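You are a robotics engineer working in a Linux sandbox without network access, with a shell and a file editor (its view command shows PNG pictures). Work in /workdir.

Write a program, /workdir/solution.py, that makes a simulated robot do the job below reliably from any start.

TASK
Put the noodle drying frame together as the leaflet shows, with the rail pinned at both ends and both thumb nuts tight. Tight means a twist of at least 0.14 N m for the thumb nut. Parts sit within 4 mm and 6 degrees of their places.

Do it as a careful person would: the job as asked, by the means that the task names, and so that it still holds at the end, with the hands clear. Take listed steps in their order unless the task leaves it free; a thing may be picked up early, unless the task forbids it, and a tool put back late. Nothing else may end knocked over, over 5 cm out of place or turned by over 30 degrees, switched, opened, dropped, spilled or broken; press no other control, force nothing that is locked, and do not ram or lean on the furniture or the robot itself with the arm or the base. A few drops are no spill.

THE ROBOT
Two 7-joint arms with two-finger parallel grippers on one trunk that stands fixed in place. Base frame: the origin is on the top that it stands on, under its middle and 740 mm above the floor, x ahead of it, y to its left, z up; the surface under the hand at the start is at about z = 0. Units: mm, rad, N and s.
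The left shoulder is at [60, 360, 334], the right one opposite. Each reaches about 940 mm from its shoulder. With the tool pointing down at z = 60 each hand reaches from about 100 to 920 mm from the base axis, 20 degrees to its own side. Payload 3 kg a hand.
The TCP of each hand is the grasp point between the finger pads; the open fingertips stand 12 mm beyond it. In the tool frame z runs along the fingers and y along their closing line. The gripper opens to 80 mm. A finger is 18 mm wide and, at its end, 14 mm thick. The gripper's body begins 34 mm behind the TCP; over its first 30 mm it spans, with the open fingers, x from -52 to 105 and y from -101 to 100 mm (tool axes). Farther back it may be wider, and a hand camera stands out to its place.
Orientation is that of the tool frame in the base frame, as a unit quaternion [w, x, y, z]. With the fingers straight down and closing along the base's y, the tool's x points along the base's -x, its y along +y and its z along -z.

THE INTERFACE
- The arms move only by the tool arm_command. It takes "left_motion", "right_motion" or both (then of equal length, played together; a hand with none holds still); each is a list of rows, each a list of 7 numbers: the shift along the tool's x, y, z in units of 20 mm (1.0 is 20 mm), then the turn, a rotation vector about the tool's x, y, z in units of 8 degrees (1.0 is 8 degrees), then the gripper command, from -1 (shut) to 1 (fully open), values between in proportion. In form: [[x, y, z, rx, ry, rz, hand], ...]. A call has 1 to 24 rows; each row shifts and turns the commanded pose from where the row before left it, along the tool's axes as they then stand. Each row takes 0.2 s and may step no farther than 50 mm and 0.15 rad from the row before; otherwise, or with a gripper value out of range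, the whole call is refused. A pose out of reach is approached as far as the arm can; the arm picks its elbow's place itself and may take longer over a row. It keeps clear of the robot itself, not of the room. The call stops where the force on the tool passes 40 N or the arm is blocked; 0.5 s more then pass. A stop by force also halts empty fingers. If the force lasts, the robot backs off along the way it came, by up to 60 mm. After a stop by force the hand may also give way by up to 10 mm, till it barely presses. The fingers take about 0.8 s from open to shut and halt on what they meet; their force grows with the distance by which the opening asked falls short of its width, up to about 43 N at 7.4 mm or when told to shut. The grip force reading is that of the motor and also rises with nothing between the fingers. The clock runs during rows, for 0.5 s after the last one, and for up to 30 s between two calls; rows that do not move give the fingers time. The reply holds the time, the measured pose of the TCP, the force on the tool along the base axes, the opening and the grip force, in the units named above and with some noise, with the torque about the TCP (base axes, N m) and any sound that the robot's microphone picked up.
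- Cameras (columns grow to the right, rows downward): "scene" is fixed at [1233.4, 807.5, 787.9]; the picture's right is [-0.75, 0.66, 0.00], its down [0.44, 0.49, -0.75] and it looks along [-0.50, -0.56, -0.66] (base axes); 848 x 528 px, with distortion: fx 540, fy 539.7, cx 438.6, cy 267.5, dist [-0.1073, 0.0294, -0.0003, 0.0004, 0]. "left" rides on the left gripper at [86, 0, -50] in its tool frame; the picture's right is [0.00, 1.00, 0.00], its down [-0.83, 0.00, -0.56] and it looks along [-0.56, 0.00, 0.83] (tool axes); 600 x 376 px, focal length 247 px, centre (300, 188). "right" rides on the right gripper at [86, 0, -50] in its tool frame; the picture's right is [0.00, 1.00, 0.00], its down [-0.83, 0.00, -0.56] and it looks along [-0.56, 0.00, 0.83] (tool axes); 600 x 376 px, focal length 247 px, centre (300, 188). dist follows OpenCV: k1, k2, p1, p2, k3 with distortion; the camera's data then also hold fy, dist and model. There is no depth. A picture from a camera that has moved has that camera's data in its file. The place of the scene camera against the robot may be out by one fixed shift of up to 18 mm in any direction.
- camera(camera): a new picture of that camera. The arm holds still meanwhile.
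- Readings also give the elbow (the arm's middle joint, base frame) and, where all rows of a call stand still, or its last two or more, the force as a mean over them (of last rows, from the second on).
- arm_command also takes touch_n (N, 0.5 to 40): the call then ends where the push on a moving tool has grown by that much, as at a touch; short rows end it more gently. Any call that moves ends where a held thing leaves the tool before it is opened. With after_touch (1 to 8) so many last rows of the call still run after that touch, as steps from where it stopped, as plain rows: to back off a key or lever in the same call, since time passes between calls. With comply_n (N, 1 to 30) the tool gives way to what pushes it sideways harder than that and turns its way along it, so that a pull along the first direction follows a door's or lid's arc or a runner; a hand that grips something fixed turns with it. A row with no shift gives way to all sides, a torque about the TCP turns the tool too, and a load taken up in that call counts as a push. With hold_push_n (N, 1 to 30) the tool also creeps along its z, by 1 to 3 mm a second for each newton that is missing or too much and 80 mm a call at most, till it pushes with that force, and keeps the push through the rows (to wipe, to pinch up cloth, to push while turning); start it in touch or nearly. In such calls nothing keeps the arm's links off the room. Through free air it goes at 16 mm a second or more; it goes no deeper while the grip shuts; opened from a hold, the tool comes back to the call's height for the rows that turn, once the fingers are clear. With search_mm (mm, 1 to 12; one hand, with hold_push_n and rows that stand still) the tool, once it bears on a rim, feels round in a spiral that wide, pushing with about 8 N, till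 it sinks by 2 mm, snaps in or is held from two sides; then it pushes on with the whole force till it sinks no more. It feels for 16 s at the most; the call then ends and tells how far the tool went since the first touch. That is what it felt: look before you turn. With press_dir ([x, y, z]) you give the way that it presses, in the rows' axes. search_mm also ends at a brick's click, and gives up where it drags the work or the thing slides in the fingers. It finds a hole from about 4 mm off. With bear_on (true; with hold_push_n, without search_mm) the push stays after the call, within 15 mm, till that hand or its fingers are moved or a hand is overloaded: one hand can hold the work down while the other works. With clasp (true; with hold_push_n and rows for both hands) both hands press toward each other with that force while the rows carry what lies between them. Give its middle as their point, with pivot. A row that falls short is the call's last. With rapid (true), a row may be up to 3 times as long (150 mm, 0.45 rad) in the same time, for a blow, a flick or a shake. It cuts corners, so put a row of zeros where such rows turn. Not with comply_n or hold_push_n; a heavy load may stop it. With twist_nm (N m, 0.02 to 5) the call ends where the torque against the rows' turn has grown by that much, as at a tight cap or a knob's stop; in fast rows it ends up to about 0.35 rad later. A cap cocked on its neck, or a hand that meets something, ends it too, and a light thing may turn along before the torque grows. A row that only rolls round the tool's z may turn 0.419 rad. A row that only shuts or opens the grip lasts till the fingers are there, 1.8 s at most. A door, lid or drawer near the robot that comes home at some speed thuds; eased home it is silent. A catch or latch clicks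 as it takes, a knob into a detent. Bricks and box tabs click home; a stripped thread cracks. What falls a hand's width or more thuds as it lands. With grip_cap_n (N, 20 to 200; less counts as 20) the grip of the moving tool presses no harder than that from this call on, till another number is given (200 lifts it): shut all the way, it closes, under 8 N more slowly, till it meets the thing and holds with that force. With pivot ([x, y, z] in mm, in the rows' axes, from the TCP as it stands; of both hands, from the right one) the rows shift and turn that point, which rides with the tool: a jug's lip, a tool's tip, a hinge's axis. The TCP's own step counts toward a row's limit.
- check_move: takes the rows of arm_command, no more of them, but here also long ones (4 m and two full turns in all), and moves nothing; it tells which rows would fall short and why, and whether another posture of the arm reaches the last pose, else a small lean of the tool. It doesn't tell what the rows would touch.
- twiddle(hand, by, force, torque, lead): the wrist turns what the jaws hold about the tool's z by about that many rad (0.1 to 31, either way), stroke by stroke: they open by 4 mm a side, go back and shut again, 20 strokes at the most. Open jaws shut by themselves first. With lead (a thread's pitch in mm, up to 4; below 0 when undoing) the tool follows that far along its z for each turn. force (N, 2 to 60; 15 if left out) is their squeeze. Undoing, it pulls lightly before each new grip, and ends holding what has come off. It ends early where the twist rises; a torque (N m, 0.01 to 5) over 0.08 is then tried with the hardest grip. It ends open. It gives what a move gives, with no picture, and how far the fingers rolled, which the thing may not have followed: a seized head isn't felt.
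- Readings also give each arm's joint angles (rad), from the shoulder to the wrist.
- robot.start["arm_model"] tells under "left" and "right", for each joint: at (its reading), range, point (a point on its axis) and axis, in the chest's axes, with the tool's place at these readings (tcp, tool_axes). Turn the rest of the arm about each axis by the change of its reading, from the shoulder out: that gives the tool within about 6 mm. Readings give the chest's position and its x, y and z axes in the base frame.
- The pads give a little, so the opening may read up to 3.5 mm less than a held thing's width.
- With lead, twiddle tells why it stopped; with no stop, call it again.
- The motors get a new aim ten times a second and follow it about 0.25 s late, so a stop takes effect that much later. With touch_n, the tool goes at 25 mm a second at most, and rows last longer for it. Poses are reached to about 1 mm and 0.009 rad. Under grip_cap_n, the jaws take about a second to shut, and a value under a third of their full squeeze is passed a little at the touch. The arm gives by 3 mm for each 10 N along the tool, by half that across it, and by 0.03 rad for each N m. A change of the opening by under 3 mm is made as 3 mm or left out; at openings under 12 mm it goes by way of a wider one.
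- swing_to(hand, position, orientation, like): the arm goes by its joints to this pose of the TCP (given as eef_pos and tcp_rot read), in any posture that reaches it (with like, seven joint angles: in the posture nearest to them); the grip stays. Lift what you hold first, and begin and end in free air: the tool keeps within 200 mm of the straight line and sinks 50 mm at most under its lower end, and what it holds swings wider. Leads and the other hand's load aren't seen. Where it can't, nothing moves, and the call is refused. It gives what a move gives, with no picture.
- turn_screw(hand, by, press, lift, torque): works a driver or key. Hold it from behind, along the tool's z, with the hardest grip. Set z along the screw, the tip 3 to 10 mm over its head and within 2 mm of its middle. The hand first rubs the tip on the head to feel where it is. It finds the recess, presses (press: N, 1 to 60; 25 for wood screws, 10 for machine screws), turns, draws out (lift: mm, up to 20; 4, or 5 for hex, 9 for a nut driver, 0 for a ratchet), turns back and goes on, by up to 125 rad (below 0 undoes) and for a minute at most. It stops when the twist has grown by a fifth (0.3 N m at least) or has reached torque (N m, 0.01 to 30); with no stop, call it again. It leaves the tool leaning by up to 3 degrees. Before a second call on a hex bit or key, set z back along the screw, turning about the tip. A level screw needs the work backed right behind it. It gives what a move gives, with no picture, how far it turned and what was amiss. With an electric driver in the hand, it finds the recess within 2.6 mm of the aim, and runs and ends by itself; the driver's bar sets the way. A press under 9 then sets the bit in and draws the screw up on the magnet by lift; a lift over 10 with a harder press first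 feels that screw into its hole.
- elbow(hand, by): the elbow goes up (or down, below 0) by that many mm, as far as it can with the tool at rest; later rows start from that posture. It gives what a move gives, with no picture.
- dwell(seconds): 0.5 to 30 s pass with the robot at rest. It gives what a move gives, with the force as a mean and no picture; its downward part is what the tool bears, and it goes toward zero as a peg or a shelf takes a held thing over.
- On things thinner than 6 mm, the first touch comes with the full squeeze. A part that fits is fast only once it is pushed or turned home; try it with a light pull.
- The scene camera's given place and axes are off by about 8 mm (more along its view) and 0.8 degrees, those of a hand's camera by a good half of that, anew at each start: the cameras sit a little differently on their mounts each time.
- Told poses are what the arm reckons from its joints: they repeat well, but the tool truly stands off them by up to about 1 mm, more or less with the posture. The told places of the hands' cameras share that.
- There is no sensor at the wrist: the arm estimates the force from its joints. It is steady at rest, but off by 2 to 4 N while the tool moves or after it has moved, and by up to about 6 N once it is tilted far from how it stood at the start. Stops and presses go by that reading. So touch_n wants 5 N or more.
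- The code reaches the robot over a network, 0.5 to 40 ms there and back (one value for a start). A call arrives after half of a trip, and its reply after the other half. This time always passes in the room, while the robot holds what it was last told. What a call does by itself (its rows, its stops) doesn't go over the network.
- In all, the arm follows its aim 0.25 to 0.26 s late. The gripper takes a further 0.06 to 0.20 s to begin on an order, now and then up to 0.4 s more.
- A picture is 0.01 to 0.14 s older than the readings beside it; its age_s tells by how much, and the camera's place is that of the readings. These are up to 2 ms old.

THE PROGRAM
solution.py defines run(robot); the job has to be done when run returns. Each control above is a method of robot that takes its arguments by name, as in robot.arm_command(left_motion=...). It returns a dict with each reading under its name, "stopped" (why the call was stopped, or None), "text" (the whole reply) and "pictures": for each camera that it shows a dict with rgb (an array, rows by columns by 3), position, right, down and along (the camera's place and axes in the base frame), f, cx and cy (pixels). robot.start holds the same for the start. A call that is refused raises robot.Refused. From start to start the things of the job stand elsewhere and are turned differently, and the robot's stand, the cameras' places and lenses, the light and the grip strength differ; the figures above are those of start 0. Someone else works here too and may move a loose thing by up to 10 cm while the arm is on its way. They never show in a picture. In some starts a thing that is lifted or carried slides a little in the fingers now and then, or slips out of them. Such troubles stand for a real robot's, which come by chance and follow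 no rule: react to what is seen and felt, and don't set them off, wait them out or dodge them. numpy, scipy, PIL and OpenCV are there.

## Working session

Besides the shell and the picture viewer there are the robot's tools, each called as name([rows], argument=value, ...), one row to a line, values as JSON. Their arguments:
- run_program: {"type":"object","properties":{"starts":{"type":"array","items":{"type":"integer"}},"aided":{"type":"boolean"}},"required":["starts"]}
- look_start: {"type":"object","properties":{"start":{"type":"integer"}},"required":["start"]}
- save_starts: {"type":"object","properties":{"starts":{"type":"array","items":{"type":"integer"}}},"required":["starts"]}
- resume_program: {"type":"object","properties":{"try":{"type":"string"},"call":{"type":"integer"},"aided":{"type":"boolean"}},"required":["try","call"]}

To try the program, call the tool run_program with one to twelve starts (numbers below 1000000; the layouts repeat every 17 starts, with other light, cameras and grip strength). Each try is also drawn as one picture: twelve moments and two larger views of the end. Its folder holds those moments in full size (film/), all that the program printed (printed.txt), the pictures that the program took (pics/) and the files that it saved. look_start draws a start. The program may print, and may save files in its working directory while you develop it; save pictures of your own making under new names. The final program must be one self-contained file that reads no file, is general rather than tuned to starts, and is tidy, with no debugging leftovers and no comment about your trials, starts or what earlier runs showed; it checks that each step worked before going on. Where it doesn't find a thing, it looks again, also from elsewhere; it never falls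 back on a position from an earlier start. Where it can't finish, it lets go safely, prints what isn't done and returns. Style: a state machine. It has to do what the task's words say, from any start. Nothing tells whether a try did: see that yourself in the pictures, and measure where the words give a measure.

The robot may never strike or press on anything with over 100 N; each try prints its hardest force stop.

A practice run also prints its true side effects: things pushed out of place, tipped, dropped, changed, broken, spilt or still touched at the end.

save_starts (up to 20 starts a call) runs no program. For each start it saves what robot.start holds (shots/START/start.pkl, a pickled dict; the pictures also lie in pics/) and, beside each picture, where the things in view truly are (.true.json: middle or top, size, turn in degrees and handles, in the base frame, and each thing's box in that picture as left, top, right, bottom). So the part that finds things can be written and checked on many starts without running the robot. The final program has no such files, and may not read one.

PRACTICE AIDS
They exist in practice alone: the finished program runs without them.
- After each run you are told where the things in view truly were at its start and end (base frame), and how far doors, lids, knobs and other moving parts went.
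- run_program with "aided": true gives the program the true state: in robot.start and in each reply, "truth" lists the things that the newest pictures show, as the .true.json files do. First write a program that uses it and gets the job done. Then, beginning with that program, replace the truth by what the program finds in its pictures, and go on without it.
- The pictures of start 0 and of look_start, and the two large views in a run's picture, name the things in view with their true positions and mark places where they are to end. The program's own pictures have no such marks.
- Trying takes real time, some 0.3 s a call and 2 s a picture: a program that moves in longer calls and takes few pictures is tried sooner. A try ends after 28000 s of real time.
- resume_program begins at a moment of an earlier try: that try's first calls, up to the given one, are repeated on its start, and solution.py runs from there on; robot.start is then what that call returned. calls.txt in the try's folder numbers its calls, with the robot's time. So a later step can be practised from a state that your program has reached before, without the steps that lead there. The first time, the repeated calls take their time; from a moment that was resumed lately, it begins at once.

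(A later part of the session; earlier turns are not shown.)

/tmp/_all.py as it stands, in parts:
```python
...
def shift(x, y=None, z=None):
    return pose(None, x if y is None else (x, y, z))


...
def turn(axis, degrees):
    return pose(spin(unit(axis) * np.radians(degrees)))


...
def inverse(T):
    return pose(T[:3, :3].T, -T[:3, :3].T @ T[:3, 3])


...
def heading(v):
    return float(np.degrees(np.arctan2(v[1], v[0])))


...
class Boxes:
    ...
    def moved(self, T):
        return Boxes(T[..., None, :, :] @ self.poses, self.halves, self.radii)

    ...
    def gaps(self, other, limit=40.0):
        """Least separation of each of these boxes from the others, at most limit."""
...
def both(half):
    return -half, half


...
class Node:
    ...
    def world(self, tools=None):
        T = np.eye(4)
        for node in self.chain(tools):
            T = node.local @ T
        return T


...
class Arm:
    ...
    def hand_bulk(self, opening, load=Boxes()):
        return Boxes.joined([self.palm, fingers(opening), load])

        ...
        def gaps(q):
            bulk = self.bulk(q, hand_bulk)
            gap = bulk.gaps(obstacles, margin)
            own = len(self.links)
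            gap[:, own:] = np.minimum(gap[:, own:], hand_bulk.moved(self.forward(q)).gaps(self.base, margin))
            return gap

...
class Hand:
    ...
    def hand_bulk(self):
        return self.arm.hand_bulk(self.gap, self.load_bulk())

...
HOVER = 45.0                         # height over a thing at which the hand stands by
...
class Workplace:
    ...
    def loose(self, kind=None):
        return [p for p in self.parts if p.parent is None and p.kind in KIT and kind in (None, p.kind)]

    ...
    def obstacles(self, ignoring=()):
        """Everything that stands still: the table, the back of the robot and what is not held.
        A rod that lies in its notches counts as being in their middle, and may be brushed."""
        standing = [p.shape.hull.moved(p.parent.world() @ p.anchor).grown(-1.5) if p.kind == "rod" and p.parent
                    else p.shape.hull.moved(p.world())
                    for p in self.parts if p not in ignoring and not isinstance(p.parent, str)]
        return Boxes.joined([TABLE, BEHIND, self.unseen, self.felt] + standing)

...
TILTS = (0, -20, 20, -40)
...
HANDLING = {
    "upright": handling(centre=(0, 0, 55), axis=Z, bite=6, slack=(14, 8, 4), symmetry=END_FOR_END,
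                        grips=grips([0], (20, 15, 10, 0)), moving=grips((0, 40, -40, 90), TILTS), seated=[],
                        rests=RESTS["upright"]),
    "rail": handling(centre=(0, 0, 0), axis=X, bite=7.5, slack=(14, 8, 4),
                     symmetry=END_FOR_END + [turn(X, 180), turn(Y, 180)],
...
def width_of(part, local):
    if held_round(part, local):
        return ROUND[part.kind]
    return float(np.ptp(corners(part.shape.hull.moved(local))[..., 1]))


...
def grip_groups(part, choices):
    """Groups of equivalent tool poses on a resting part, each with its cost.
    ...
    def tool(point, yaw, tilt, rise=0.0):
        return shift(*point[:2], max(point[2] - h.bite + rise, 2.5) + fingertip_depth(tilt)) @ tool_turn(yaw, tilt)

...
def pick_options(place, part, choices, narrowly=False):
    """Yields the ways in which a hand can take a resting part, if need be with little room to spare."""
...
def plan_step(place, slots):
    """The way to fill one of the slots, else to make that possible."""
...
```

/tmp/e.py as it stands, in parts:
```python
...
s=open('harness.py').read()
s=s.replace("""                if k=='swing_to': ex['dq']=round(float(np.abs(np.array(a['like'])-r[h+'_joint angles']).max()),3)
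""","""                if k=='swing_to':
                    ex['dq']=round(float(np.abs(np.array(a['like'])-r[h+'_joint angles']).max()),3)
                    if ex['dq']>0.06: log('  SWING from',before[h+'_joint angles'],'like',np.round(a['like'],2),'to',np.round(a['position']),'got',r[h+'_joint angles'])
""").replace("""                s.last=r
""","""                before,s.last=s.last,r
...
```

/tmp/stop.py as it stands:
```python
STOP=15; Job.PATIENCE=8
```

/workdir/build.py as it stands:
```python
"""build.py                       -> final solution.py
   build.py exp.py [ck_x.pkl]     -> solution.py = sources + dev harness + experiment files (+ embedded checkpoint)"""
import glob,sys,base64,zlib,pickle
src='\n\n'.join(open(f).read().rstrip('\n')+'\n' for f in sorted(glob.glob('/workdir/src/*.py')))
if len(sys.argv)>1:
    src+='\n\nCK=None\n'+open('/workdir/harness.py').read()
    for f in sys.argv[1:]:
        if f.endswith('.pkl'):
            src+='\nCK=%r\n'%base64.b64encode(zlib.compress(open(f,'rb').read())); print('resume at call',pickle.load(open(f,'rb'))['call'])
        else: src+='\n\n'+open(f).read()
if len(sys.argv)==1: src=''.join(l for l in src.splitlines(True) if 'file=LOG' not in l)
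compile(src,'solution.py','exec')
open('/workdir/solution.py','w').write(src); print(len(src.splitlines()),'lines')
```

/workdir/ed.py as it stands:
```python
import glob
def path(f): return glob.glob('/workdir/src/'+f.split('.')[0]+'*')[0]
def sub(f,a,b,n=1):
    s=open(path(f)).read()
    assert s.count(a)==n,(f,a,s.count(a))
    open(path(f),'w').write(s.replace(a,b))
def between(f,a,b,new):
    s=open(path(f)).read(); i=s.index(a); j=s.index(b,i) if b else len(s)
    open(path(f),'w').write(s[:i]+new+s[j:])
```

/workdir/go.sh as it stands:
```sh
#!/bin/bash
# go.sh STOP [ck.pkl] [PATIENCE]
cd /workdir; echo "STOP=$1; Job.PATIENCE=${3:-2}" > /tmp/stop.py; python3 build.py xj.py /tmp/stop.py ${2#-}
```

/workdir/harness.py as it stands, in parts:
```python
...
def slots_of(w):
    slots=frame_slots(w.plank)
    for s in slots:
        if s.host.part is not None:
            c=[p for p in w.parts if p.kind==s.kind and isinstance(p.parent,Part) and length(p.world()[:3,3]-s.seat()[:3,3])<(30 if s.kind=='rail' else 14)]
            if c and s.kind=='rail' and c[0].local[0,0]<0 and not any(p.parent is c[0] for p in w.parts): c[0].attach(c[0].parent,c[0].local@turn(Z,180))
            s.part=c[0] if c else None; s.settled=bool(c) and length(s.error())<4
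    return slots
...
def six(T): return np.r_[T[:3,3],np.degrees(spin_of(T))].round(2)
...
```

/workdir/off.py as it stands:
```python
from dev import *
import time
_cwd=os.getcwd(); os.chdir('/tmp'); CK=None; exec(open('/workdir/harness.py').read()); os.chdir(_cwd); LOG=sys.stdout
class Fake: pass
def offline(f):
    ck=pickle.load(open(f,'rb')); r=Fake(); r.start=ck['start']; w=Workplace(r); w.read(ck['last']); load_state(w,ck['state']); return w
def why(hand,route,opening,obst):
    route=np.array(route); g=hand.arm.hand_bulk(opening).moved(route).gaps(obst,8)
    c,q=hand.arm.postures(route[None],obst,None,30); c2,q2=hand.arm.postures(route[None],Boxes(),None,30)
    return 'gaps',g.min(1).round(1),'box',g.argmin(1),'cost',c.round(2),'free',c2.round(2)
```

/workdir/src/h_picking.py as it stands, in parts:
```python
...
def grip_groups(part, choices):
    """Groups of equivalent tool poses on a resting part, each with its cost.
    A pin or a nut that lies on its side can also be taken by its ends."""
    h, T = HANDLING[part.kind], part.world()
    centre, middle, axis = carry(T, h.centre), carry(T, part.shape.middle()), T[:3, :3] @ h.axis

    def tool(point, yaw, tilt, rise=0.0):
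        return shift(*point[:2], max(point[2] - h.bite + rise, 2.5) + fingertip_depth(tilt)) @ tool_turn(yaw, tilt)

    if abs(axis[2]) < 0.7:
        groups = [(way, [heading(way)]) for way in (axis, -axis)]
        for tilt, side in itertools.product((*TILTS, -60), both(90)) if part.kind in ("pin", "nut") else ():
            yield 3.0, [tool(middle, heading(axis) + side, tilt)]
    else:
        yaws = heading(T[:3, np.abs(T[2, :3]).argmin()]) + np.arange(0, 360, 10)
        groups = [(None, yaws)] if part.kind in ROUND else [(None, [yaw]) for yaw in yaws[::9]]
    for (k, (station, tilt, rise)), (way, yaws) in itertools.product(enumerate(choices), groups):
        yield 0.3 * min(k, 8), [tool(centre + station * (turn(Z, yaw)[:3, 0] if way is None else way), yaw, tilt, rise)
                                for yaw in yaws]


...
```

```bash
cd /workdir && grep -n "def tool_turn" -A8 src/*.py; cat > e_.py <<'EOF'
from ed import *
sub('h_','''        for tilt, side in itertools.product((*TILTS, -60), both(90)) if part.kind in ("pin", "nut") else ():
            yield 3.0, [tool(middle, heading(axis) + side, tilt)]
''','''        for tilt, yaw, off in itertools.product((*TILTS, -60), heading(axis) + np.array(both(90)), (0, *both(7))):
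            if part.kind == "nut" or (part.kind == "pin" and not off):
                yield 3.0 + abs(off) / 4, [tool(middle + off * turn(Z, yaw)[:3, 0], yaw, tilt)]
''')
EOF
python3 e_.py; cat > t3_.py <<'EOF'
from off import *
for f in ['044_start128/ck_01','044_start128/ck_08']:
    w=offline(f'runs/{f}.pkl'); w.moved=[]
    nut=[n for n in w.loose('nut') if n.local[0,3]>790][0]
    for nar in (False,True):
        ops=list(pick_options(w,nut,HANDLING['nut'].moving,nar)); print(len(ops))
        for o in ops: print(o.hand.name,round(o.cost,2),o.opening,six(nut.local@o.grip),six(inverse(o.grip)))
    obst=w.obstacles([nut]); h=w.hands['left']
    for cost,tools in grip_groups(nut,HANDLING['nut'].moving):
        local = inverse(tools[0]) @ nut.world(); span=width_of(nut,local)
        route=[shift(0, 0, rise) @ tools[0] for rise in (HOVER + 10, 25, 12, 0)]
        g=h.arm.hand_bulk(span+4).moved(np.array(route)).gaps(obst,8).min()
        if g>-4: print(round(cost,1),six(tools[0]),round(span),why(h,route,span+4,obst))
EOF
python3 t3_.py
```

```text
src/f_hands.py:16:def tool_turn(yaw, tilt):
src/f_hands.py-17-    """The tool pointing down, tilted about its closing line and turned about the
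src/f_hands.py-18-    vertical. With a tilt above 0 the camera swings down and looks flatter."""
src/f_hands.py-19-    return turn(Z, yaw) @ turn(Y, -tilt) @ DOWN
src/f_hands.py-20-
src/f_hands.py-21-
src/f_hands.py-22-def between(waypoints, step, degrees):
src/f_hands.py-23-    """Poses that lead through the waypoints by steps no larger than these."""
src/f_hands.py-24-    poses = [waypoints[0]]
4
left 5.66 30.00000655034076 [807.96 163.72  20.38 171.46  54.78   0.  ] [  7.    -8.     7.98 -69.28 -69.28 -69.28]
left 5.46 30.00000655034076 [807.96 163.72  20.38 -54.78 171.46  -0.  ] [ -7.     8.     7.98  69.28 -69.28  69.28]
left 5.33 30.00000655034076 [ 807.96  163.72   22.74 -163.4   -52.21  -28.81] [  3.04  -8.    12.11 -58.63 -83.74 -83.74]
left 5.9 30.00000655034076 [807.96 163.72  22.74 -48.92 153.1    8.63] [ -3.04   8.    12.11  77.6  -54.34  54.34]
4
left 5.47 30.00000655034076 [807.96 163.72  20.38 171.46  54.78   0.  ] [  7.    -8.     7.98 -69.28 -69.28 -69.28]
left 5.22 30.00000655034076 [807.96 163.72  20.38 -54.78 171.46  -0.  ] [ -7.     8.     7.98  69.28 -69.28  69.28]
left 5.27 30.00000655034076 [ 807.96  163.72   22.74 -163.4   -52.21  -28.81] [  3.04  -8.    12.11 -58.63 -83.74 -83.74]
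left 5.35 30.00000655034076 [807.96 163.72  22.74 -48.92 153.1    8.63] [ -3.04   8.    12.11  77.6  -54.34  54.34]
3.0 [813.66 167.78  20.38 171.46  54.78   0.  ] 16 ('gaps', array([8. , 3.3, 1.3, 0.3]), 'box', array([0, 6, 6, 7]), 'cost', array([0.52]), 'free', array([0.22]))
4.8 [807.96 163.72  20.38 171.46  54.78   0.  ] 16 ('gaps', array([8. , 8. , 8. , 7.3]), 'box', array([0, 0, 0, 7]), 'cost', array([0.48]), 'free', array([0.11]))
3.0 [ 813.66  167.78   20.38   54.78 -171.46   -0.  ] 16 ('gaps', array([8. , 3.3, 1.3, 0.3]), 'box', array([ 0,  9,  9, 10]), 'cost', array([0.5]), 'free', array([0.23]))
4.8 [ 807.96  163.72   20.38   54.78 -171.46   -0.  ] 16 ('gaps', array([8. , 8. , 8. , 7.3]), 'box', array([ 0,  0,  0, 10]), 'cost', array([0.73]), 'free', array([0.11]))
3.0 [ 813.66  167.78   22.74 -163.4   -52.21  -28.81] 16 ('gaps', array([ 8. ,  8. , -2.2, -2.2]), 'box', array([0, 0, 6, 6]), 'cost', array([0.11]), 'free', array([0.01]))
4.8 [ 807.96  163.72   22.74 -163.4   -52.21  -28.81] 16 ('gaps', array([8. , 8. , 4.8, 4.8]), 'box', array([0, 0, 6, 6]), 'cost', array([0.15]), 'free', array([0.01]))
3.0 [ 813.66  167.78   22.74   48.92 -153.1     8.63] 16 ('gaps', array([ 8. ,  6.7,  2.3, -2.8]), 'box', array([ 0,  9,  9, 10]), 'cost', array([inf]), 'free', array([inf]))
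4.8 [ 807.96  163.72   22.74   48.92 -153.1     8.63] 16 ('gaps', array([8. , 8. , 8. , 3.7]), 'box', array([ 0,  0,  0, 10]), 'cost', array([inf]), 'free', array([inf]))
3.0 [813.66 167.78  22.74 163.4   52.21 -28.81] 16 ('gaps', array([ 8. ,  6.7,  2.3, -2.8]), 'box', array([0, 6, 6, 7]), 'cost', array([inf]), 'free', array([inf]))
4.8 [807.96 163.72  22.74 163.4   52.21 -28.81] 16 ('gaps', array([8. , 8. , 8. , 3.7]), 'box', array([0, 0, 0, 7]), 'cost', array([inf]), 'free', array([inf]))
3.0 [813.66 167.78  22.74 -48.92 153.1    8.63] 16 ('gaps', array([ 8. ,  8. , -2.2, -2.2]), 'box', array([0, 0, 9, 9]), 'cost', array([0.19]), 'free', array([0.01]))
4.8 [807.96 163.72  22.74 -48.92 153.1    8.63] 16 ('gaps', array([8. , 8. , 4.8, 4.6]), 'box', array([0, 0, 9, 2]), 'cost', array([0.13]), 'free', array([0.01]))
3.0 [ 813.66  167.78   23.36 -151.25  -48.32  -55.05] 16 ('gaps', array([ 8. ,  8. , -1.4, -3.6]), 'box', array([0, 0, 6, 6]), 'cost', array([inf]), 'free', array([0.05]))
4.8 [ 807.96  163.72   23.36 -151.25  -48.32  -55.05] 16 ('gaps', array([8. , 8. , 3.1, 2.7]), 'box', array([0, 0, 6, 6]), 'cost', array([inf]), 'free', array([0.05]))
4.8 [ 807.96  163.72   23.36   42.95 -134.42   15.63] 16 ('gaps', array([ 8. ,  8. ,  4.8, -3.5]), 'box', array([0, 0, 1, 1]), 'cost', array([inf]), 'free', array([inf]))
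0.0 [813.66 167.78  20.4   82.51 159.98   0.  ] 25 ('gaps', array([ 8. ,  3.3, -0.3, -3.7]), 'box', array([ 0,  9,  9, 10]), 'cost', array([0.61]), 'free', array([0.22]))
0.0 [813.66 167.78  20.4  159.98 -82.51   0.  ] 25 ('gaps', array([ 8. ,  3.3, -0.3, -3.7]), 'box', array([0, 6, 6, 7]), 'cost', array([inf]), 'free', array([inf]))
0.3 [ 813.66  167.78   22.32  -76.26 -147.87  -10.04] 25 ('gaps', array([ 8. ,  6.7, -2.5, -2.5]), 'box', array([0, 9, 9, 9]), 'cost', array([inf]), 'free', array([inf]))
0.6 [ 813.66  167.78   23.08  -71.97 -139.54  -15.95] 25 ('gaps', array([ 8. ,  7.5, -3.6, -3.6]), 'box', array([0, 9, 9, 9]), 'cost', array([inf]), 'free', array([inf]))
0.9 [ 813.66  167.78   21.58 -147.03   75.83   32.6 ] 25 ('gaps', array([ 8. ,  6.2, -3.6, -3.6]), 'box', array([0, 6, 6, 6]), 'cost', array([inf]), 'free', array([inf]))
1.2 [ 815.4   165.33   23.39  -67.59 -131.06  -21.31] 25 ('gaps', array([ 8. ,  8. , -0.9, -2.1]), 'box', array([0, 0, 9, 9]), 'cost', array([inf]), 'free', array([inf]))
1.5 [ 815.98  164.52   23.25  -63.15 -122.45  -26.16] 25 ('gaps', array([ 8. ,  8. ,  0.5, -1.7]), 'box', array([0, 0, 9, 9]), 'cost', array([inf]), 'free', array([inf]))
1.8 [ 815.4   165.33   22.01  -60.91 -118.09  -28.4 ] 25 ('gaps', array([ 8. ,  6.7, -0.5, -2.6]), 'box', array([0, 9, 9, 9]), 'cost', array([inf]), 'free', array([inf]))
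2.1 [ 815.4   165.33   25.38  -65.38 -126.77  -23.8 ] 25 ('gaps', array([ 8. ,  8. ,  0.9, -2.3]), 'box', array([0, 0, 9, 9]), 'cost', array([inf]), 'free', array([inf]))
2.4 [ 815.4   165.33   27.25  -63.15 -122.45  -26.16] 25 ('gaps', array([ 8. ,  8. ,  2.3, -2.5]), 'box', array([0, 0, 9, 9]), 'cost', array([inf]), 'free', array([inf]))
2.4 [ 815.4   165.33   28.38  -65.38 -126.77  -23.8 ] 25 ('gaps', array([ 8. ,  8. ,  3. , -2.3]), 'box', array([0, 0, 9, 9]), 'cost', array([inf]), 'free', array([inf]))
1
left 6.53 30.00000655034076 [807.96 163.72  22.74 -48.92 153.1    8.63] [ -3.04   8.    12.11  77.6  -54.34  54.34]
3
left 7.15 30.00000655034076 [807.96 163.72  20.38 171.46  54.78   0.  ] [  7.    -8.     7.98 -69.28 -69.28 -69.28]
left 7.06 30.00000655034076 [807.96 163.72  20.38 -54.78 171.46  -0.  ] [ -7.     8.     7.98  69.28 -69.28  69.28]
left 5.9 30.00000655034076 [807.96 163.72  22.74 -48.92 153.1    8.63] [ -3.04   8.    12.11  77.6  -54.34  54.34]
3.0 [813.66 167.78  20.38 171.46  54.78   0.  ] 16 ('gaps', array([-0. ,  3.3,  1.3,  0.3]), 'box', array([0, 6, 6, 7]), 'cost', array([inf]), 'free', array([0.22]))
4.8 [807.96 163.72  20.38 171.46  54.78   0.  ] 16 ('gaps', array([-0. ,  8. ,  8. ,  7.3]), 'box', array([0, 0, 0, 7]), 'cost', array([inf]), 'free', array([0.1]))
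3.0 [ 813.66  167.78   20.38   54.78 -171.46   -0.  ] 16 ('gaps', array([-0. ,  3.3,  1.3,  0.3]), 'box', array([ 0,  9,  9, 10]), 'cost', array([inf]), 'free', array([0.23]))
4.8 [ 807.96  163.72   20.38   54.78 -171.46   -0.  ] 16 ('gaps', array([-0. ,  8. ,  8. ,  7.3]), 'box', array([ 0,  0,  0, 10]), 'cost', array([inf]), 'free', array([0.11]))
3.0 [ 813.66  167.78   22.74   48.92 -153.1     8.63] 16 ('gaps', array([ 6.2,  6.7,  2.3, -2.8]), 'box', array([ 0,  9,  9, 10]), 'cost', array([inf]), 'free', array([inf]))
4.8 [ 807.96  163.72   22.74   48.92 -153.1     8.63] 16 ('gaps', array([0.7, 8. , 8. , 3.7]), 'box', array([ 0,  0,  0, 10]), 'cost', array([inf]), 'free', array([inf]))
3.0 [813.66 167.78  22.74 163.4   52.21 -28.81] 16 ('gaps', array([ 6.2,  6.7,  2.3, -2.8]), 'box', array([0, 6, 6, 7]), 'cost', array([inf]), 'free', array([inf]))
4.8 [807.96 163.72  22.74 163.4   52.21 -28.81] 16 ('gaps', array([0.7, 8. , 8. , 3.7]), 'box', array([0, 0, 0, 7]), 'cost', array([inf]), 'free', array([inf]))
3.0 [813.66 167.78  22.74 -48.92 153.1    8.63] 16 ('gaps', array([ 8. ,  8. , -2.2, -2.2]), 'box', array([0, 0, 9, 9]), 'cost', array([1.02]), 'free', array([0.01]))
4.8 [807.96 163.72  22.74 -48.92 153.1    8.63] 16 ('gaps', array([8. , 8. , 4.8, 4.4]), 'box', array([0, 0, 9, 2]), 'cost', array([0.98]), 'free', array([0.01]))
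3.0 [ 813.66  167.78   23.36 -151.25  -48.32  -55.05] 16 ('gaps', array([ 6.4,  8. , -1.4, -3.6]), 'box', array([4, 0, 6, 6]), 'cost', array([inf]), 'free', array([0.05]))
4.8 [ 807.96  163.72   23.36 -151.25  -48.32  -55.05] 16 ('gaps', array([2.6, 8. , 3.1, 2.7]), 'box', array([4, 0, 6, 6]), 'cost', array([inf]), 'free', array([0.05]))
4.8 [ 807.96  163.72   23.36   42.95 -134.42   15.63] 16 ('gaps', array([ 8. ,  8. ,  4.8, -3.5]), 'box', array([0, 0, 1, 1]), 'cost', array([inf]), 'free', array([inf]))
0.0 [813.66 167.78  20.4   82.51 159.98   0.  ] 25 ('gaps', array([ 8. ,  3.3, -0.3, -3.7]), 'box', array([ 0,  9,  9, 10]), 'cost', array([inf]), 'free', array([0.23]))
0.0 [813.66 167.78  20.4  159.98 -82.51   0.  ] 25 ('gaps', array([ 8. ,  3.3, -0.3, -3.7]), 'box', array([0, 6, 6, 7]), 'cost', array([inf]), 'free', array([inf]))
0.3 [ 813.66  167.78   22.32  -76.26 -147.87  -10.04] 25 ('gaps', array([ 8. ,  6.7, -2.5, -2.5]), 'box', array([0, 9, 9, 9]), 'cost', array([inf]), 'free', array([inf]))
0.6 [ 813.66  167.78   23.08  -71.97 -139.54  -15.95] 25 ('gaps', array([ 8. ,  7.5, -3.6, -3.6]), 'box', array([0, 9, 9, 9]), 'cost', array([inf]), 'free', array([inf]))
0.9 [ 813.66  167.78   21.58 -147.03   75.83   32.6 ] 25 ('gaps', array([ 8. ,  6.2, -3.6, -3.6]), 'box', array([0, 6, 6, 6]), 'cost', array([inf]), 'free', array([inf]))
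1.2 [ 815.4   165.33   23.39  -67.59 -131.06  -21.31] 25 ('gaps', array([ 8. ,  8. , -0.9, -2.1]), 'box', array([0, 0, 9, 9]), 'cost', array([inf]), 'free', array([inf]))
1.5 [ 815.98  164.52   23.25  -63.15 -122.45  -26.16] 25 ('gaps', array([ 8. ,  8. ,  0.5, -1.7]), 'box', array([0, 0, 9, 9]), 'cost', array([inf]), 'free', array([inf]))
1.8 [ 815.4   165.33   22.01  -60.91 -118.09  -28.4 ] 25 ('gaps', array([ 8. ,  6.7, -0.5, -2.6]), 'box', array([0, 9, 9, 9]), 'cost', array([inf]), 'free', array([inf]))
2.1 [ 815.4   165.33   25.38  -65.38 -126.77  -23.8 ] 25 ('gaps', array([ 8. ,  8. ,  0.9, -2.3]), 'box', array([0, 0, 9, 9]), 'cost', array([inf]), 'free', array([inf]))
2.4 [ 815.4   165.33   27.25  -63.15 -122.45  -26.16] 25 ('gaps', array([ 8. ,  8. ,  2.3, -2.5]), 'box', array([0, 0, 9, 9]), 'cost', array([inf]), 'free', array([inf]))
2.4 [ 815.4   165.33   28.38  -65.38 -126.77  -23.8 ] 25 ('gaps', array([ 8. ,  8. ,  3. , -2.3]), 'box', array([0, 0, 9, 9]), 'cost', array([inf]), 'free', array([inf]))
```

```bash
cd /workdir && cat > t3_.py <<'EOF'
from off import *
w=offline('runs/044_start128/ck_08.pkl'); w.moved=[]; slots=slots_of(w)
t=time.time()
plan,slot=plan_step(w,[s for s in slots if s.kind=='nut' and not s.part]); print(plan.part.kind,plan.hand.name,plan.cost,six(plan.rest),slot,time.time()-t)
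plan.part.local=plan.rest; w.moved.append(plan.part)
plan,slot=plan_step(w,[s for s in slots if s.kind=='nut' and not s.part]); print(plan.part.kind,plan.hand.name,plan.cost,six(plan.rest),slot,time.time()-t)
EOF
python3 t3_.py && ./go.sh 15 runs/044_start128/ck_08.pkl 8
```

```text
nut left 7.792430075090913 [690.34 440.34  12.4  -35.18  84.92  35.18] None 8.62247371673584Traceback (most recent call last):
  File "/workdir/t3_.py", line 6, in <module>
    plan,slot=plan_step(w,[s for s in slots if s.kind=='nut' and not s.part]); print(plan.part.kind,plan.hand.name,plan.cost,six(plan.rest),slot,time.time()-t)
                                                                                                                             ~~~^^^^^^^^^^^
  File "<string>", line 82, in six
TypeError: 'NoneType' object is not subscriptable
```

```bash
cd /workdir && ./go.sh 15 runs/044_start128/ck_08.pkl 8; grep -n "CHECKPOINT 08" runs/044_start128/log.txt
```

```text
resume at call 480
2903 lines
912:CHECKPOINT 08 call 480 cpu 147.7
```

resume_program(try="044_start128", call=480, aided=true)

```text
start 128: the program ran to its end; ended at 1617 s after 372 calls; force stops 0; side effects: none; picture: runs/045_start128/film.png
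truly, at the start (base frame, mm): frame plank middle [660.0, 153.0, 14.0], turned -88.0 degrees; frame upright middle [730.0, 363.0, 8.0], turned 9.0 degrees; notched arm middle [638.0, 688.0, 11.0], turned -97.0 degrees; locking pin middle [829.0, 216.0, 26.0], turned 88.0 degrees; frame upright middle [722.0, 441.0, 8.0], turned 6.0 degrees; notched arm middle [722.0, 567.0, 11.0], turned -82.0 degrees; locking pin middle [793.0, 221.0, 24.0], turned -88.0 degrees; frame rail middle [750.0, 150.0, 10.0], turned 90.0 degrees; drying rod middle [711.0, -301.0, 16.0], turned -172.0 degrees; drying rod middle [705.0, -262.0, 16.0], turned -172.0 degrees; drying rod middle [698.0, -218.0, 16.0], turned -172.0 degrees; drying rod middle [692.0, -176.0, 16.0], turned -172.0 degrees; drying rod middle [686.0, -135.0, 16.0], turned -172.0 degrees; drying rod middle [680.0, -93.0, 16.0], turned -172.0 degrees; thumb nut middle [838.0, 78.0, 8.0], turned 150.0 degrees; thumb nut middle [791.0, 160.0, 8.0], turned 80.0 degrees
truly, at the end (base frame, mm): frame plank middle [661.0, 152.0, 14.0], turned -88.0 degrees; frame upright middle [658.0, 267.0, 118.0], turned -88.0 degrees; notched arm middle [665.0, 37.0, 209.0], turned -88.0 degrees; locking pin middle [657.0, 285.0, 101.0], turned 165.0 degrees; frame upright middle [665.0, 37.0, 118.0], turned -89.0 degrees; notched arm middle [658.0, 268.0, 209.0], turned -88.0 degrees; locking pin middle [666.0, 18.0, 101.0], turned -27.0 degrees; frame rail middle [662.0, 152.0, 97.0], turned 92.0 degrees; drying rod middle [600.0, 151.0, 217.0], turned -88.0 degrees; drying rod middle [693.0, 155.0, 217.0], turned -88.0 degrees; drying rod middle [569.0, 151.0, 217.0], turned -88.0 degrees; drying rod middle [630.0, 152.0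, 217.0], turned -88.0 degrees; drying rod middle [723.0, 156.0, 217.0], turned -88.0 degrees; drying rod middle [753.0, 157.0, 217.0], turned -88.0 degrees; thumb nut middle [658.0, 267.0, 228.0], turned -79.0 degrees; thumb nut middle [665.0, 37.0, 228.0], turned -11.0 degrees
Trouble: the nut has slipped out of the fingers.
Trouble: no clear way for the left arm.
Trouble: the nut has slipped out of the fingers.
The frame is together.
```

```bash
cd /workdir; grep -nE "^(PLAN|TROUBLE|SEEK|GONE|FETCH|CHECKPOINT|JUDGE)" runs/045_start128/log.txt | cut -c1-230 | head -24; grep -n -B12 "TROUBLE" runs/045_start128/log.txt | grep -vE "near |= v" | cut -c1-200 | head -60
```

```text
76:PLAN nut left 8.31 [809.02 174.3   12.4 ] [-10.34  -7.     8.   -77.6   54.34 -54.34] [690.34 440.34  12.4 ] cpu 12.3
94:TROUBLE the nut has slipped out of the fingers
129:SEEK 809.0605366439859 175.21293766259825 [('arm', [0.15, 0.1, 170.24, -0.2, 0.08, 0.06], 0.97), ('nut', [761.13, 191.5, 16.0, 0.0, -180.0, 0.0], 0.95)] []
130:PLAN nut left 1.78 [761.13 191.5   16.  ] [ 0.   -0.   -1.92 -5.24 14.38 39.77] [696. 446.  16.] cpu 72.5
132:TROUBLE no clear way for the left arm
154:PLAN nut left 1.87 [761.13 191.5   16.  ] [ 0.   -0.   -1.92 -5.24 14.38 39.77] [696. 446.  16.] cpu 129.0
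185:PLAN nut left 3.81 [696. 446.  16.] [ -1.37   3.76  -2.85  27.41  39.15 -66.18] [688.27 446.    16.07] cpu 149.4
200:TROUBLE the nut has slipped out of the fingers
233:SEEK 697.2793584443697 446.80026985194553 [('arm', [0.35, 0.05, 170.18, -0.13, 0.24, 0.04], 0.97), ('nut', [693.43, 446.58, 16.0, 0.01, -180.0, 0.0], 0.93)] []
234:PLAN nut left 3.83 [693.43 446.58  16.  ] [ -1.37   3.76  -2.85  27.41  39.15 -66.18] [688.27 446.    16.07] cpu 172.2
261:GONE nut [693.11 448.82  16.07  -0.24 105.     0.19]
275:SEEK 693.1113212108409 448.821851331119 [('arm', [0.35, 0.05, 170.18, -0.13, 0.24, 0.04], 0.97), ('nut', [680.22, 450.24, 0.0, -0.0, -0.0, 0.01], 0.97)] []
276:PLAN nut left 0.24 [680.22 450.24   0.  ] [   0.     -0.     16.    -76.07 -163.14   -0.  ] False cpu 176.9
318:CHECKPOINT 09 call 648 cpu 178.3
401:PLAN rod left 0.7 [ 685.12 -135.38   16.05] [  0.     0.     9.42 178.46   0.    23.49] False cpu 192.2
445:CHECKPOINT 10 call 711 cpu 193.6
446:PLAN rod right 1.48 [ 703.94 -262.44   16.05] [  0.     0.     9.42  -0.   165.01  -0.  ] False cpu 202.2
492:CHECKPOINT 11 call 736 cpu 204.0
493:PLAN rod right 0.22 [ 691.41 -177.07   16.04] [ -0.    -0.     7.5    0.   179.99   0.  ] False cpu 211.5
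536:CHECKPOINT 12 call 759 cpu 213.3
537:PLAN rod right 0.15 [ 709.74 -301.81   16.02] [   0.    -0.     7.5    0.  -180.    -0. ] False cpu 218.4
580:CHECKPOINT 13 call 782 cpu 219.9
581:PLAN rod left 4.05 [680.08 -93.57  16.04] [-60.    0.    7.5 180.   -0.   -0. ] False cpu 226.5
633:CHECKPOINT 14 call 811 cpu 229.0
82-#519 t=921.0 swing l [892.0, 68.3, 502.8] F[-0.3, 2.6, 2.1] gap 80.1 {'dq': 0.058} 
83-#520 t=922.4 swing l [823.8, 138.0, 165.3] F[-0.2, -1.0, 0.7] gap 80.1 {'dq': 0.016} 
84-#521 t=923.4 swing l [808.0, 164.4, 78.0] F[1.4, 0.4, 0.9] gap 80.1 {'dq': 0.028} 
85-#522 camera left
87-#523 camera scene
89-#524 t=925.1 arm_c l [807.3, 164.4, 67.3] F[0.2, -0.6, 0.0] gap 30.1 {'rows': 4} 
90-#525 t=927.9 arm_c l [807.8, 164.6, 22.9] F[0.1, -2.1, 0.8] gap 30.1 {'touch_n': 15, 'rows': 11} 
91-#526 t=929.0 arm_c l [807.9, 164.6, 23.1] F[0.6, -1.8, 1.2] gap 15.6 {'rows': 2} 
92-#527 t=930.5 arm_c l [807.8, 164.9, 77.5] F[0.2, -1.2, -0.1] gap 0.0 {'rows': 5} STOP the held thing left the tool; the 
94:TROUBLE the nut has slipped out of the fingers
--
121-#540 t=948.9 swing l [776.7, 163.1, 252.8] F[0.5, 0.5, 1.2] gap 79.6 {'dq': 0.007} 
122-#541 t=950.5 swing l [768.7, 182.5, 280.4] F[2.0, -1.0, -0.3] gap 79.6 {'dq': 0.007} 
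123-#542 t=952.2 swing l [773.8, 198.3, 252.1] F[0.7, -1.2, 0.7] gap 79.6 {'dq': 0.009} 
124-#543 t=953.8 swing l [782.4, 196.8, 236.6] F[-0.5, -3.1, 1.9] gap 79.6 {'dq': 0.017} 
125-#544 camera left
127-#545 camera scene
129-SEEK 809.0605366439859 175.21293766259825 [('arm', [0.15, 0.1, 170.24, -0.2, 0.08, 0.06], 0.97), ('nut', [761.13, 191.5, 16.0, 0.0, -180.0, 0.0], 0.95)] []
130-PLAN nut left 1.78 [761.13 191.5   16.  ] [ 0.   -0.   -1.92 -5.24 14.38 39.77] [696. 446.  16.] cpu 72.5
131-STATE pick
132:TROUBLE no clear way for the left arm
--
188-#576 t=1069.0 swing l [697.6, 449.8, 73.8] F[1.7, 3.7, 0.9] gap 80.1 {'dq': 0.002} 
189-#577 camera left
191-#578 camera scene
193-#579 t=1070.6 arm_c l [698.8, 451.5, 63.8] F[2.2, 3.1, 0.6] gap 39.2 {'rows': 4} 
194-#580 t=1073.3 arm_c l [698.7, 451.9, 18.9] F[1.7, 2.8, 1.0] gap 39.2 {'touch_n': 15, 'rows': 11} 
195-#581 t=1074.7 arm_c l [698.7, 451.9, 18.7] F[1.6, 2.6, 1.0] gap 24.0 {'rows': 2} 
196-#582 t=1076.0 arm_c l [698.5, 450.8, 73.3] F[1.5, 2.5, -1.0] gap 25.1 {'rows': 4} 
197-STATE relay
198-  SWING from [-0.391, 0.951, 0.112, 1.323, 0.513, 1.422, 0.693] like [-0.17  0.85 -0.04  1.54  0.89  1.05 -0.02] to [738. 397.  60.] got [-0.391, 0.951, 0.112, 1.321, 0.513, 1.422, 0.693]
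199-#583 t=1076.6 swing l [698.8, 451.0, 73.5] F[2.0, 2.8, -1.2] gap 0.0 {'dq': 0.711} STOP the held thing left the tool; the 
200:TROUBLE the nut has slipped out of the fingers
```

```bash
cd /workdir && cat src/f_hands.py
```

```text
# ----------------------------------------------------------------------------
# The hands: readings and moves
# ----------------------------------------------------------------------------

LEG = np.array([0.4, 0.4, 0.5, 0.5, 0.55, 0.55, 0.85])     # rad: longer swings stray from their planned way


class Trouble(Exception):
    """A step did not work out."""


class NoRoom(Trouble):
    """An arm has no way to where it is wanted."""


def tool_turn(yaw, tilt):
    """The tool pointing down, tilted about its closing line and turned about the
    vertical. With a tilt above 0 the camera swings down and looks flatter."""
    return turn(Z, yaw) @ turn(Y, -tilt) @ DOWN


def between(waypoints, step, degrees):
    """Poses that lead through the waypoints by steps no larger than these."""
    poses = [waypoints[0]]
    for a, b in zip(waypoints, waypoints[1:]):
        distance, angle = apart(a, b)
        count = max(1, int(np.ceil(max(distance / step, angle / degrees))))
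        poses += [blend(a, b, (k + 1) / count) for k in range(count)]
    return poses


class Hand:
    def __init__(self, robot, name, report):
        self.robot, self.name, self.report = robot, name, report
        self.arm = Arm(robot.start, name)
        self.slim_arm = Arm(robot.start, name, link_room=1.5, palm_room=0.7)
        self.read(robot.start)
        self.aim = self.pose                # the commanded pose
        self.opening = self.gap             # the commanded opening
        self.told_mount = inverse(self.pose) @ camera_pose(robot.start["pictures"][name])
        self.mount = Node(self.told_mount, name)
        self.side = 1 if name == "left" else -1
        self.load, self.held_width, self.parked = None, 0.0, False

    def read(self, reply):
        def reading(key):
            return np.array(reply[f"{self.name}_{key}"], float)

        self.pose = pose(Rotation.from_quat(np.roll(reading("tcp_rot"), -1)).as_matrix(), reading("eef_pos"))
        self.joints, self.force, self.moment = reading("joint angles"), reading("ft_force"), reading("moment")
        self.gap = float(np.clip(reading("finger_gap"), 0, OPEN))

    def call(self, control, **arguments):
        reply = getattr(self.robot, control)(**arguments)
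        self.report(reply)
        distance, angle = apart(self.aim, self.pose)
        if reply["stopped"] or distance > 6 or angle > 3:
            self.aim = self.pose
        if self.load and self.gap < self.held_width - 6.5:
            raise Trouble(f"the {self.load.kind} has slipped out of the fingers")
        return reply

    def load_bulk(self):
        return self.load.shape.hull.moved(self.load.local) if self.load else Boxes()

    def hand_bulk(self):
        return self.arm.hand_bulk(self.gap, self.load_bulk())

    def bulk(self):
        return self.arm.bulk(self.joints, self.hand_bulk())

    def glide(self, *targets, step=30.0, rest=0, **options):
        """Straight moves of the tool through the targets; tells why they stopped, if they did."""
        poses = between([self.aim, *targets], step, min(step / 5 + 1, 7.5))
        poses += poses[-1:] * rest
        for first in range(0, len(poses) - 1, 24):
            chunk = poses[first:first + 25]
            moves = [inverse(a) @ b for a, b in zip(chunk, chunk[1:])]
            rows = [np.r_[m[:3, 3] / 20, np.degrees(spin_of(m)) / 8, self.opening / 40 - 1].tolist() for m in moves]
            self.aim = chunk[-1]
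            stopped = self.call("arm_command", **{f"{self.name}_motion": rows}, **options)["stopped"]
            if stopped or self.aim is not chunk[-1]:
                return stopped or "the arm fell short"
        return None

    def set_fingers(self, opening):
        self.opening = float(np.clip(opening, 0, OPEN))
        self.glide(self.aim, rest=1)

    def open(self):
        if self.opening < OPEN - 1:
            self.set_fingers(OPEN)

    def swing(self, joints, target=None):
        """One short move by the joints, made in halves where it is refused."""
        before, self.aim = self.aim, self.arm.forward(joints) if target is None else target
        orientation = np.roll(Rotation.from_matrix(self.aim[:3, :3]).as_quat(), 1)
        try:
            stopped = self.call("swing_to", hand=self.name, position=self.aim[:3, 3].tolist(),
                                orientation=orientation.tolist(), like=np.asarray(joints).tolist())["stopped"]
        except self.robot.Refused as refusal:
            self.aim = before
            if np.abs(joints - self.joints).max() < 0.15:
                raise Trouble(f"the {self.name} arm would not swing: {refusal}") from None
            self.swing((self.joints + joints) / 2)
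            return self.swing(joints, target)
        if stopped:
            raise Trouble(f"the {self.name} arm did not get there: {stopped}")

    def follow(self, path, target):
        """Swings through joint waypoints to a pose; gives up where the arm takes another posture."""
        legs = [q for a, b in zip(path, path[1:]) for q in np.linspace(a, b, int(max(abs(b - a) / LEG)) + 2)[1:]]
        for joints in legs[:-1]:
            self.swing(joints)
            if np.abs(self.joints - joints).max() > 0.15:
                return False
        self.swing(legs[-1], target)
        return np.abs(self.joints - legs[-1]).max() < 0.4
```

```bash
cd /workdir && ./go.sh 15 - 8; rm -rf /tmp/src_046; cp -r src /tmp/src_046; rm -rf runs/02[4-9]* runs/03[0-4]*
```

```text
2901 lines
```

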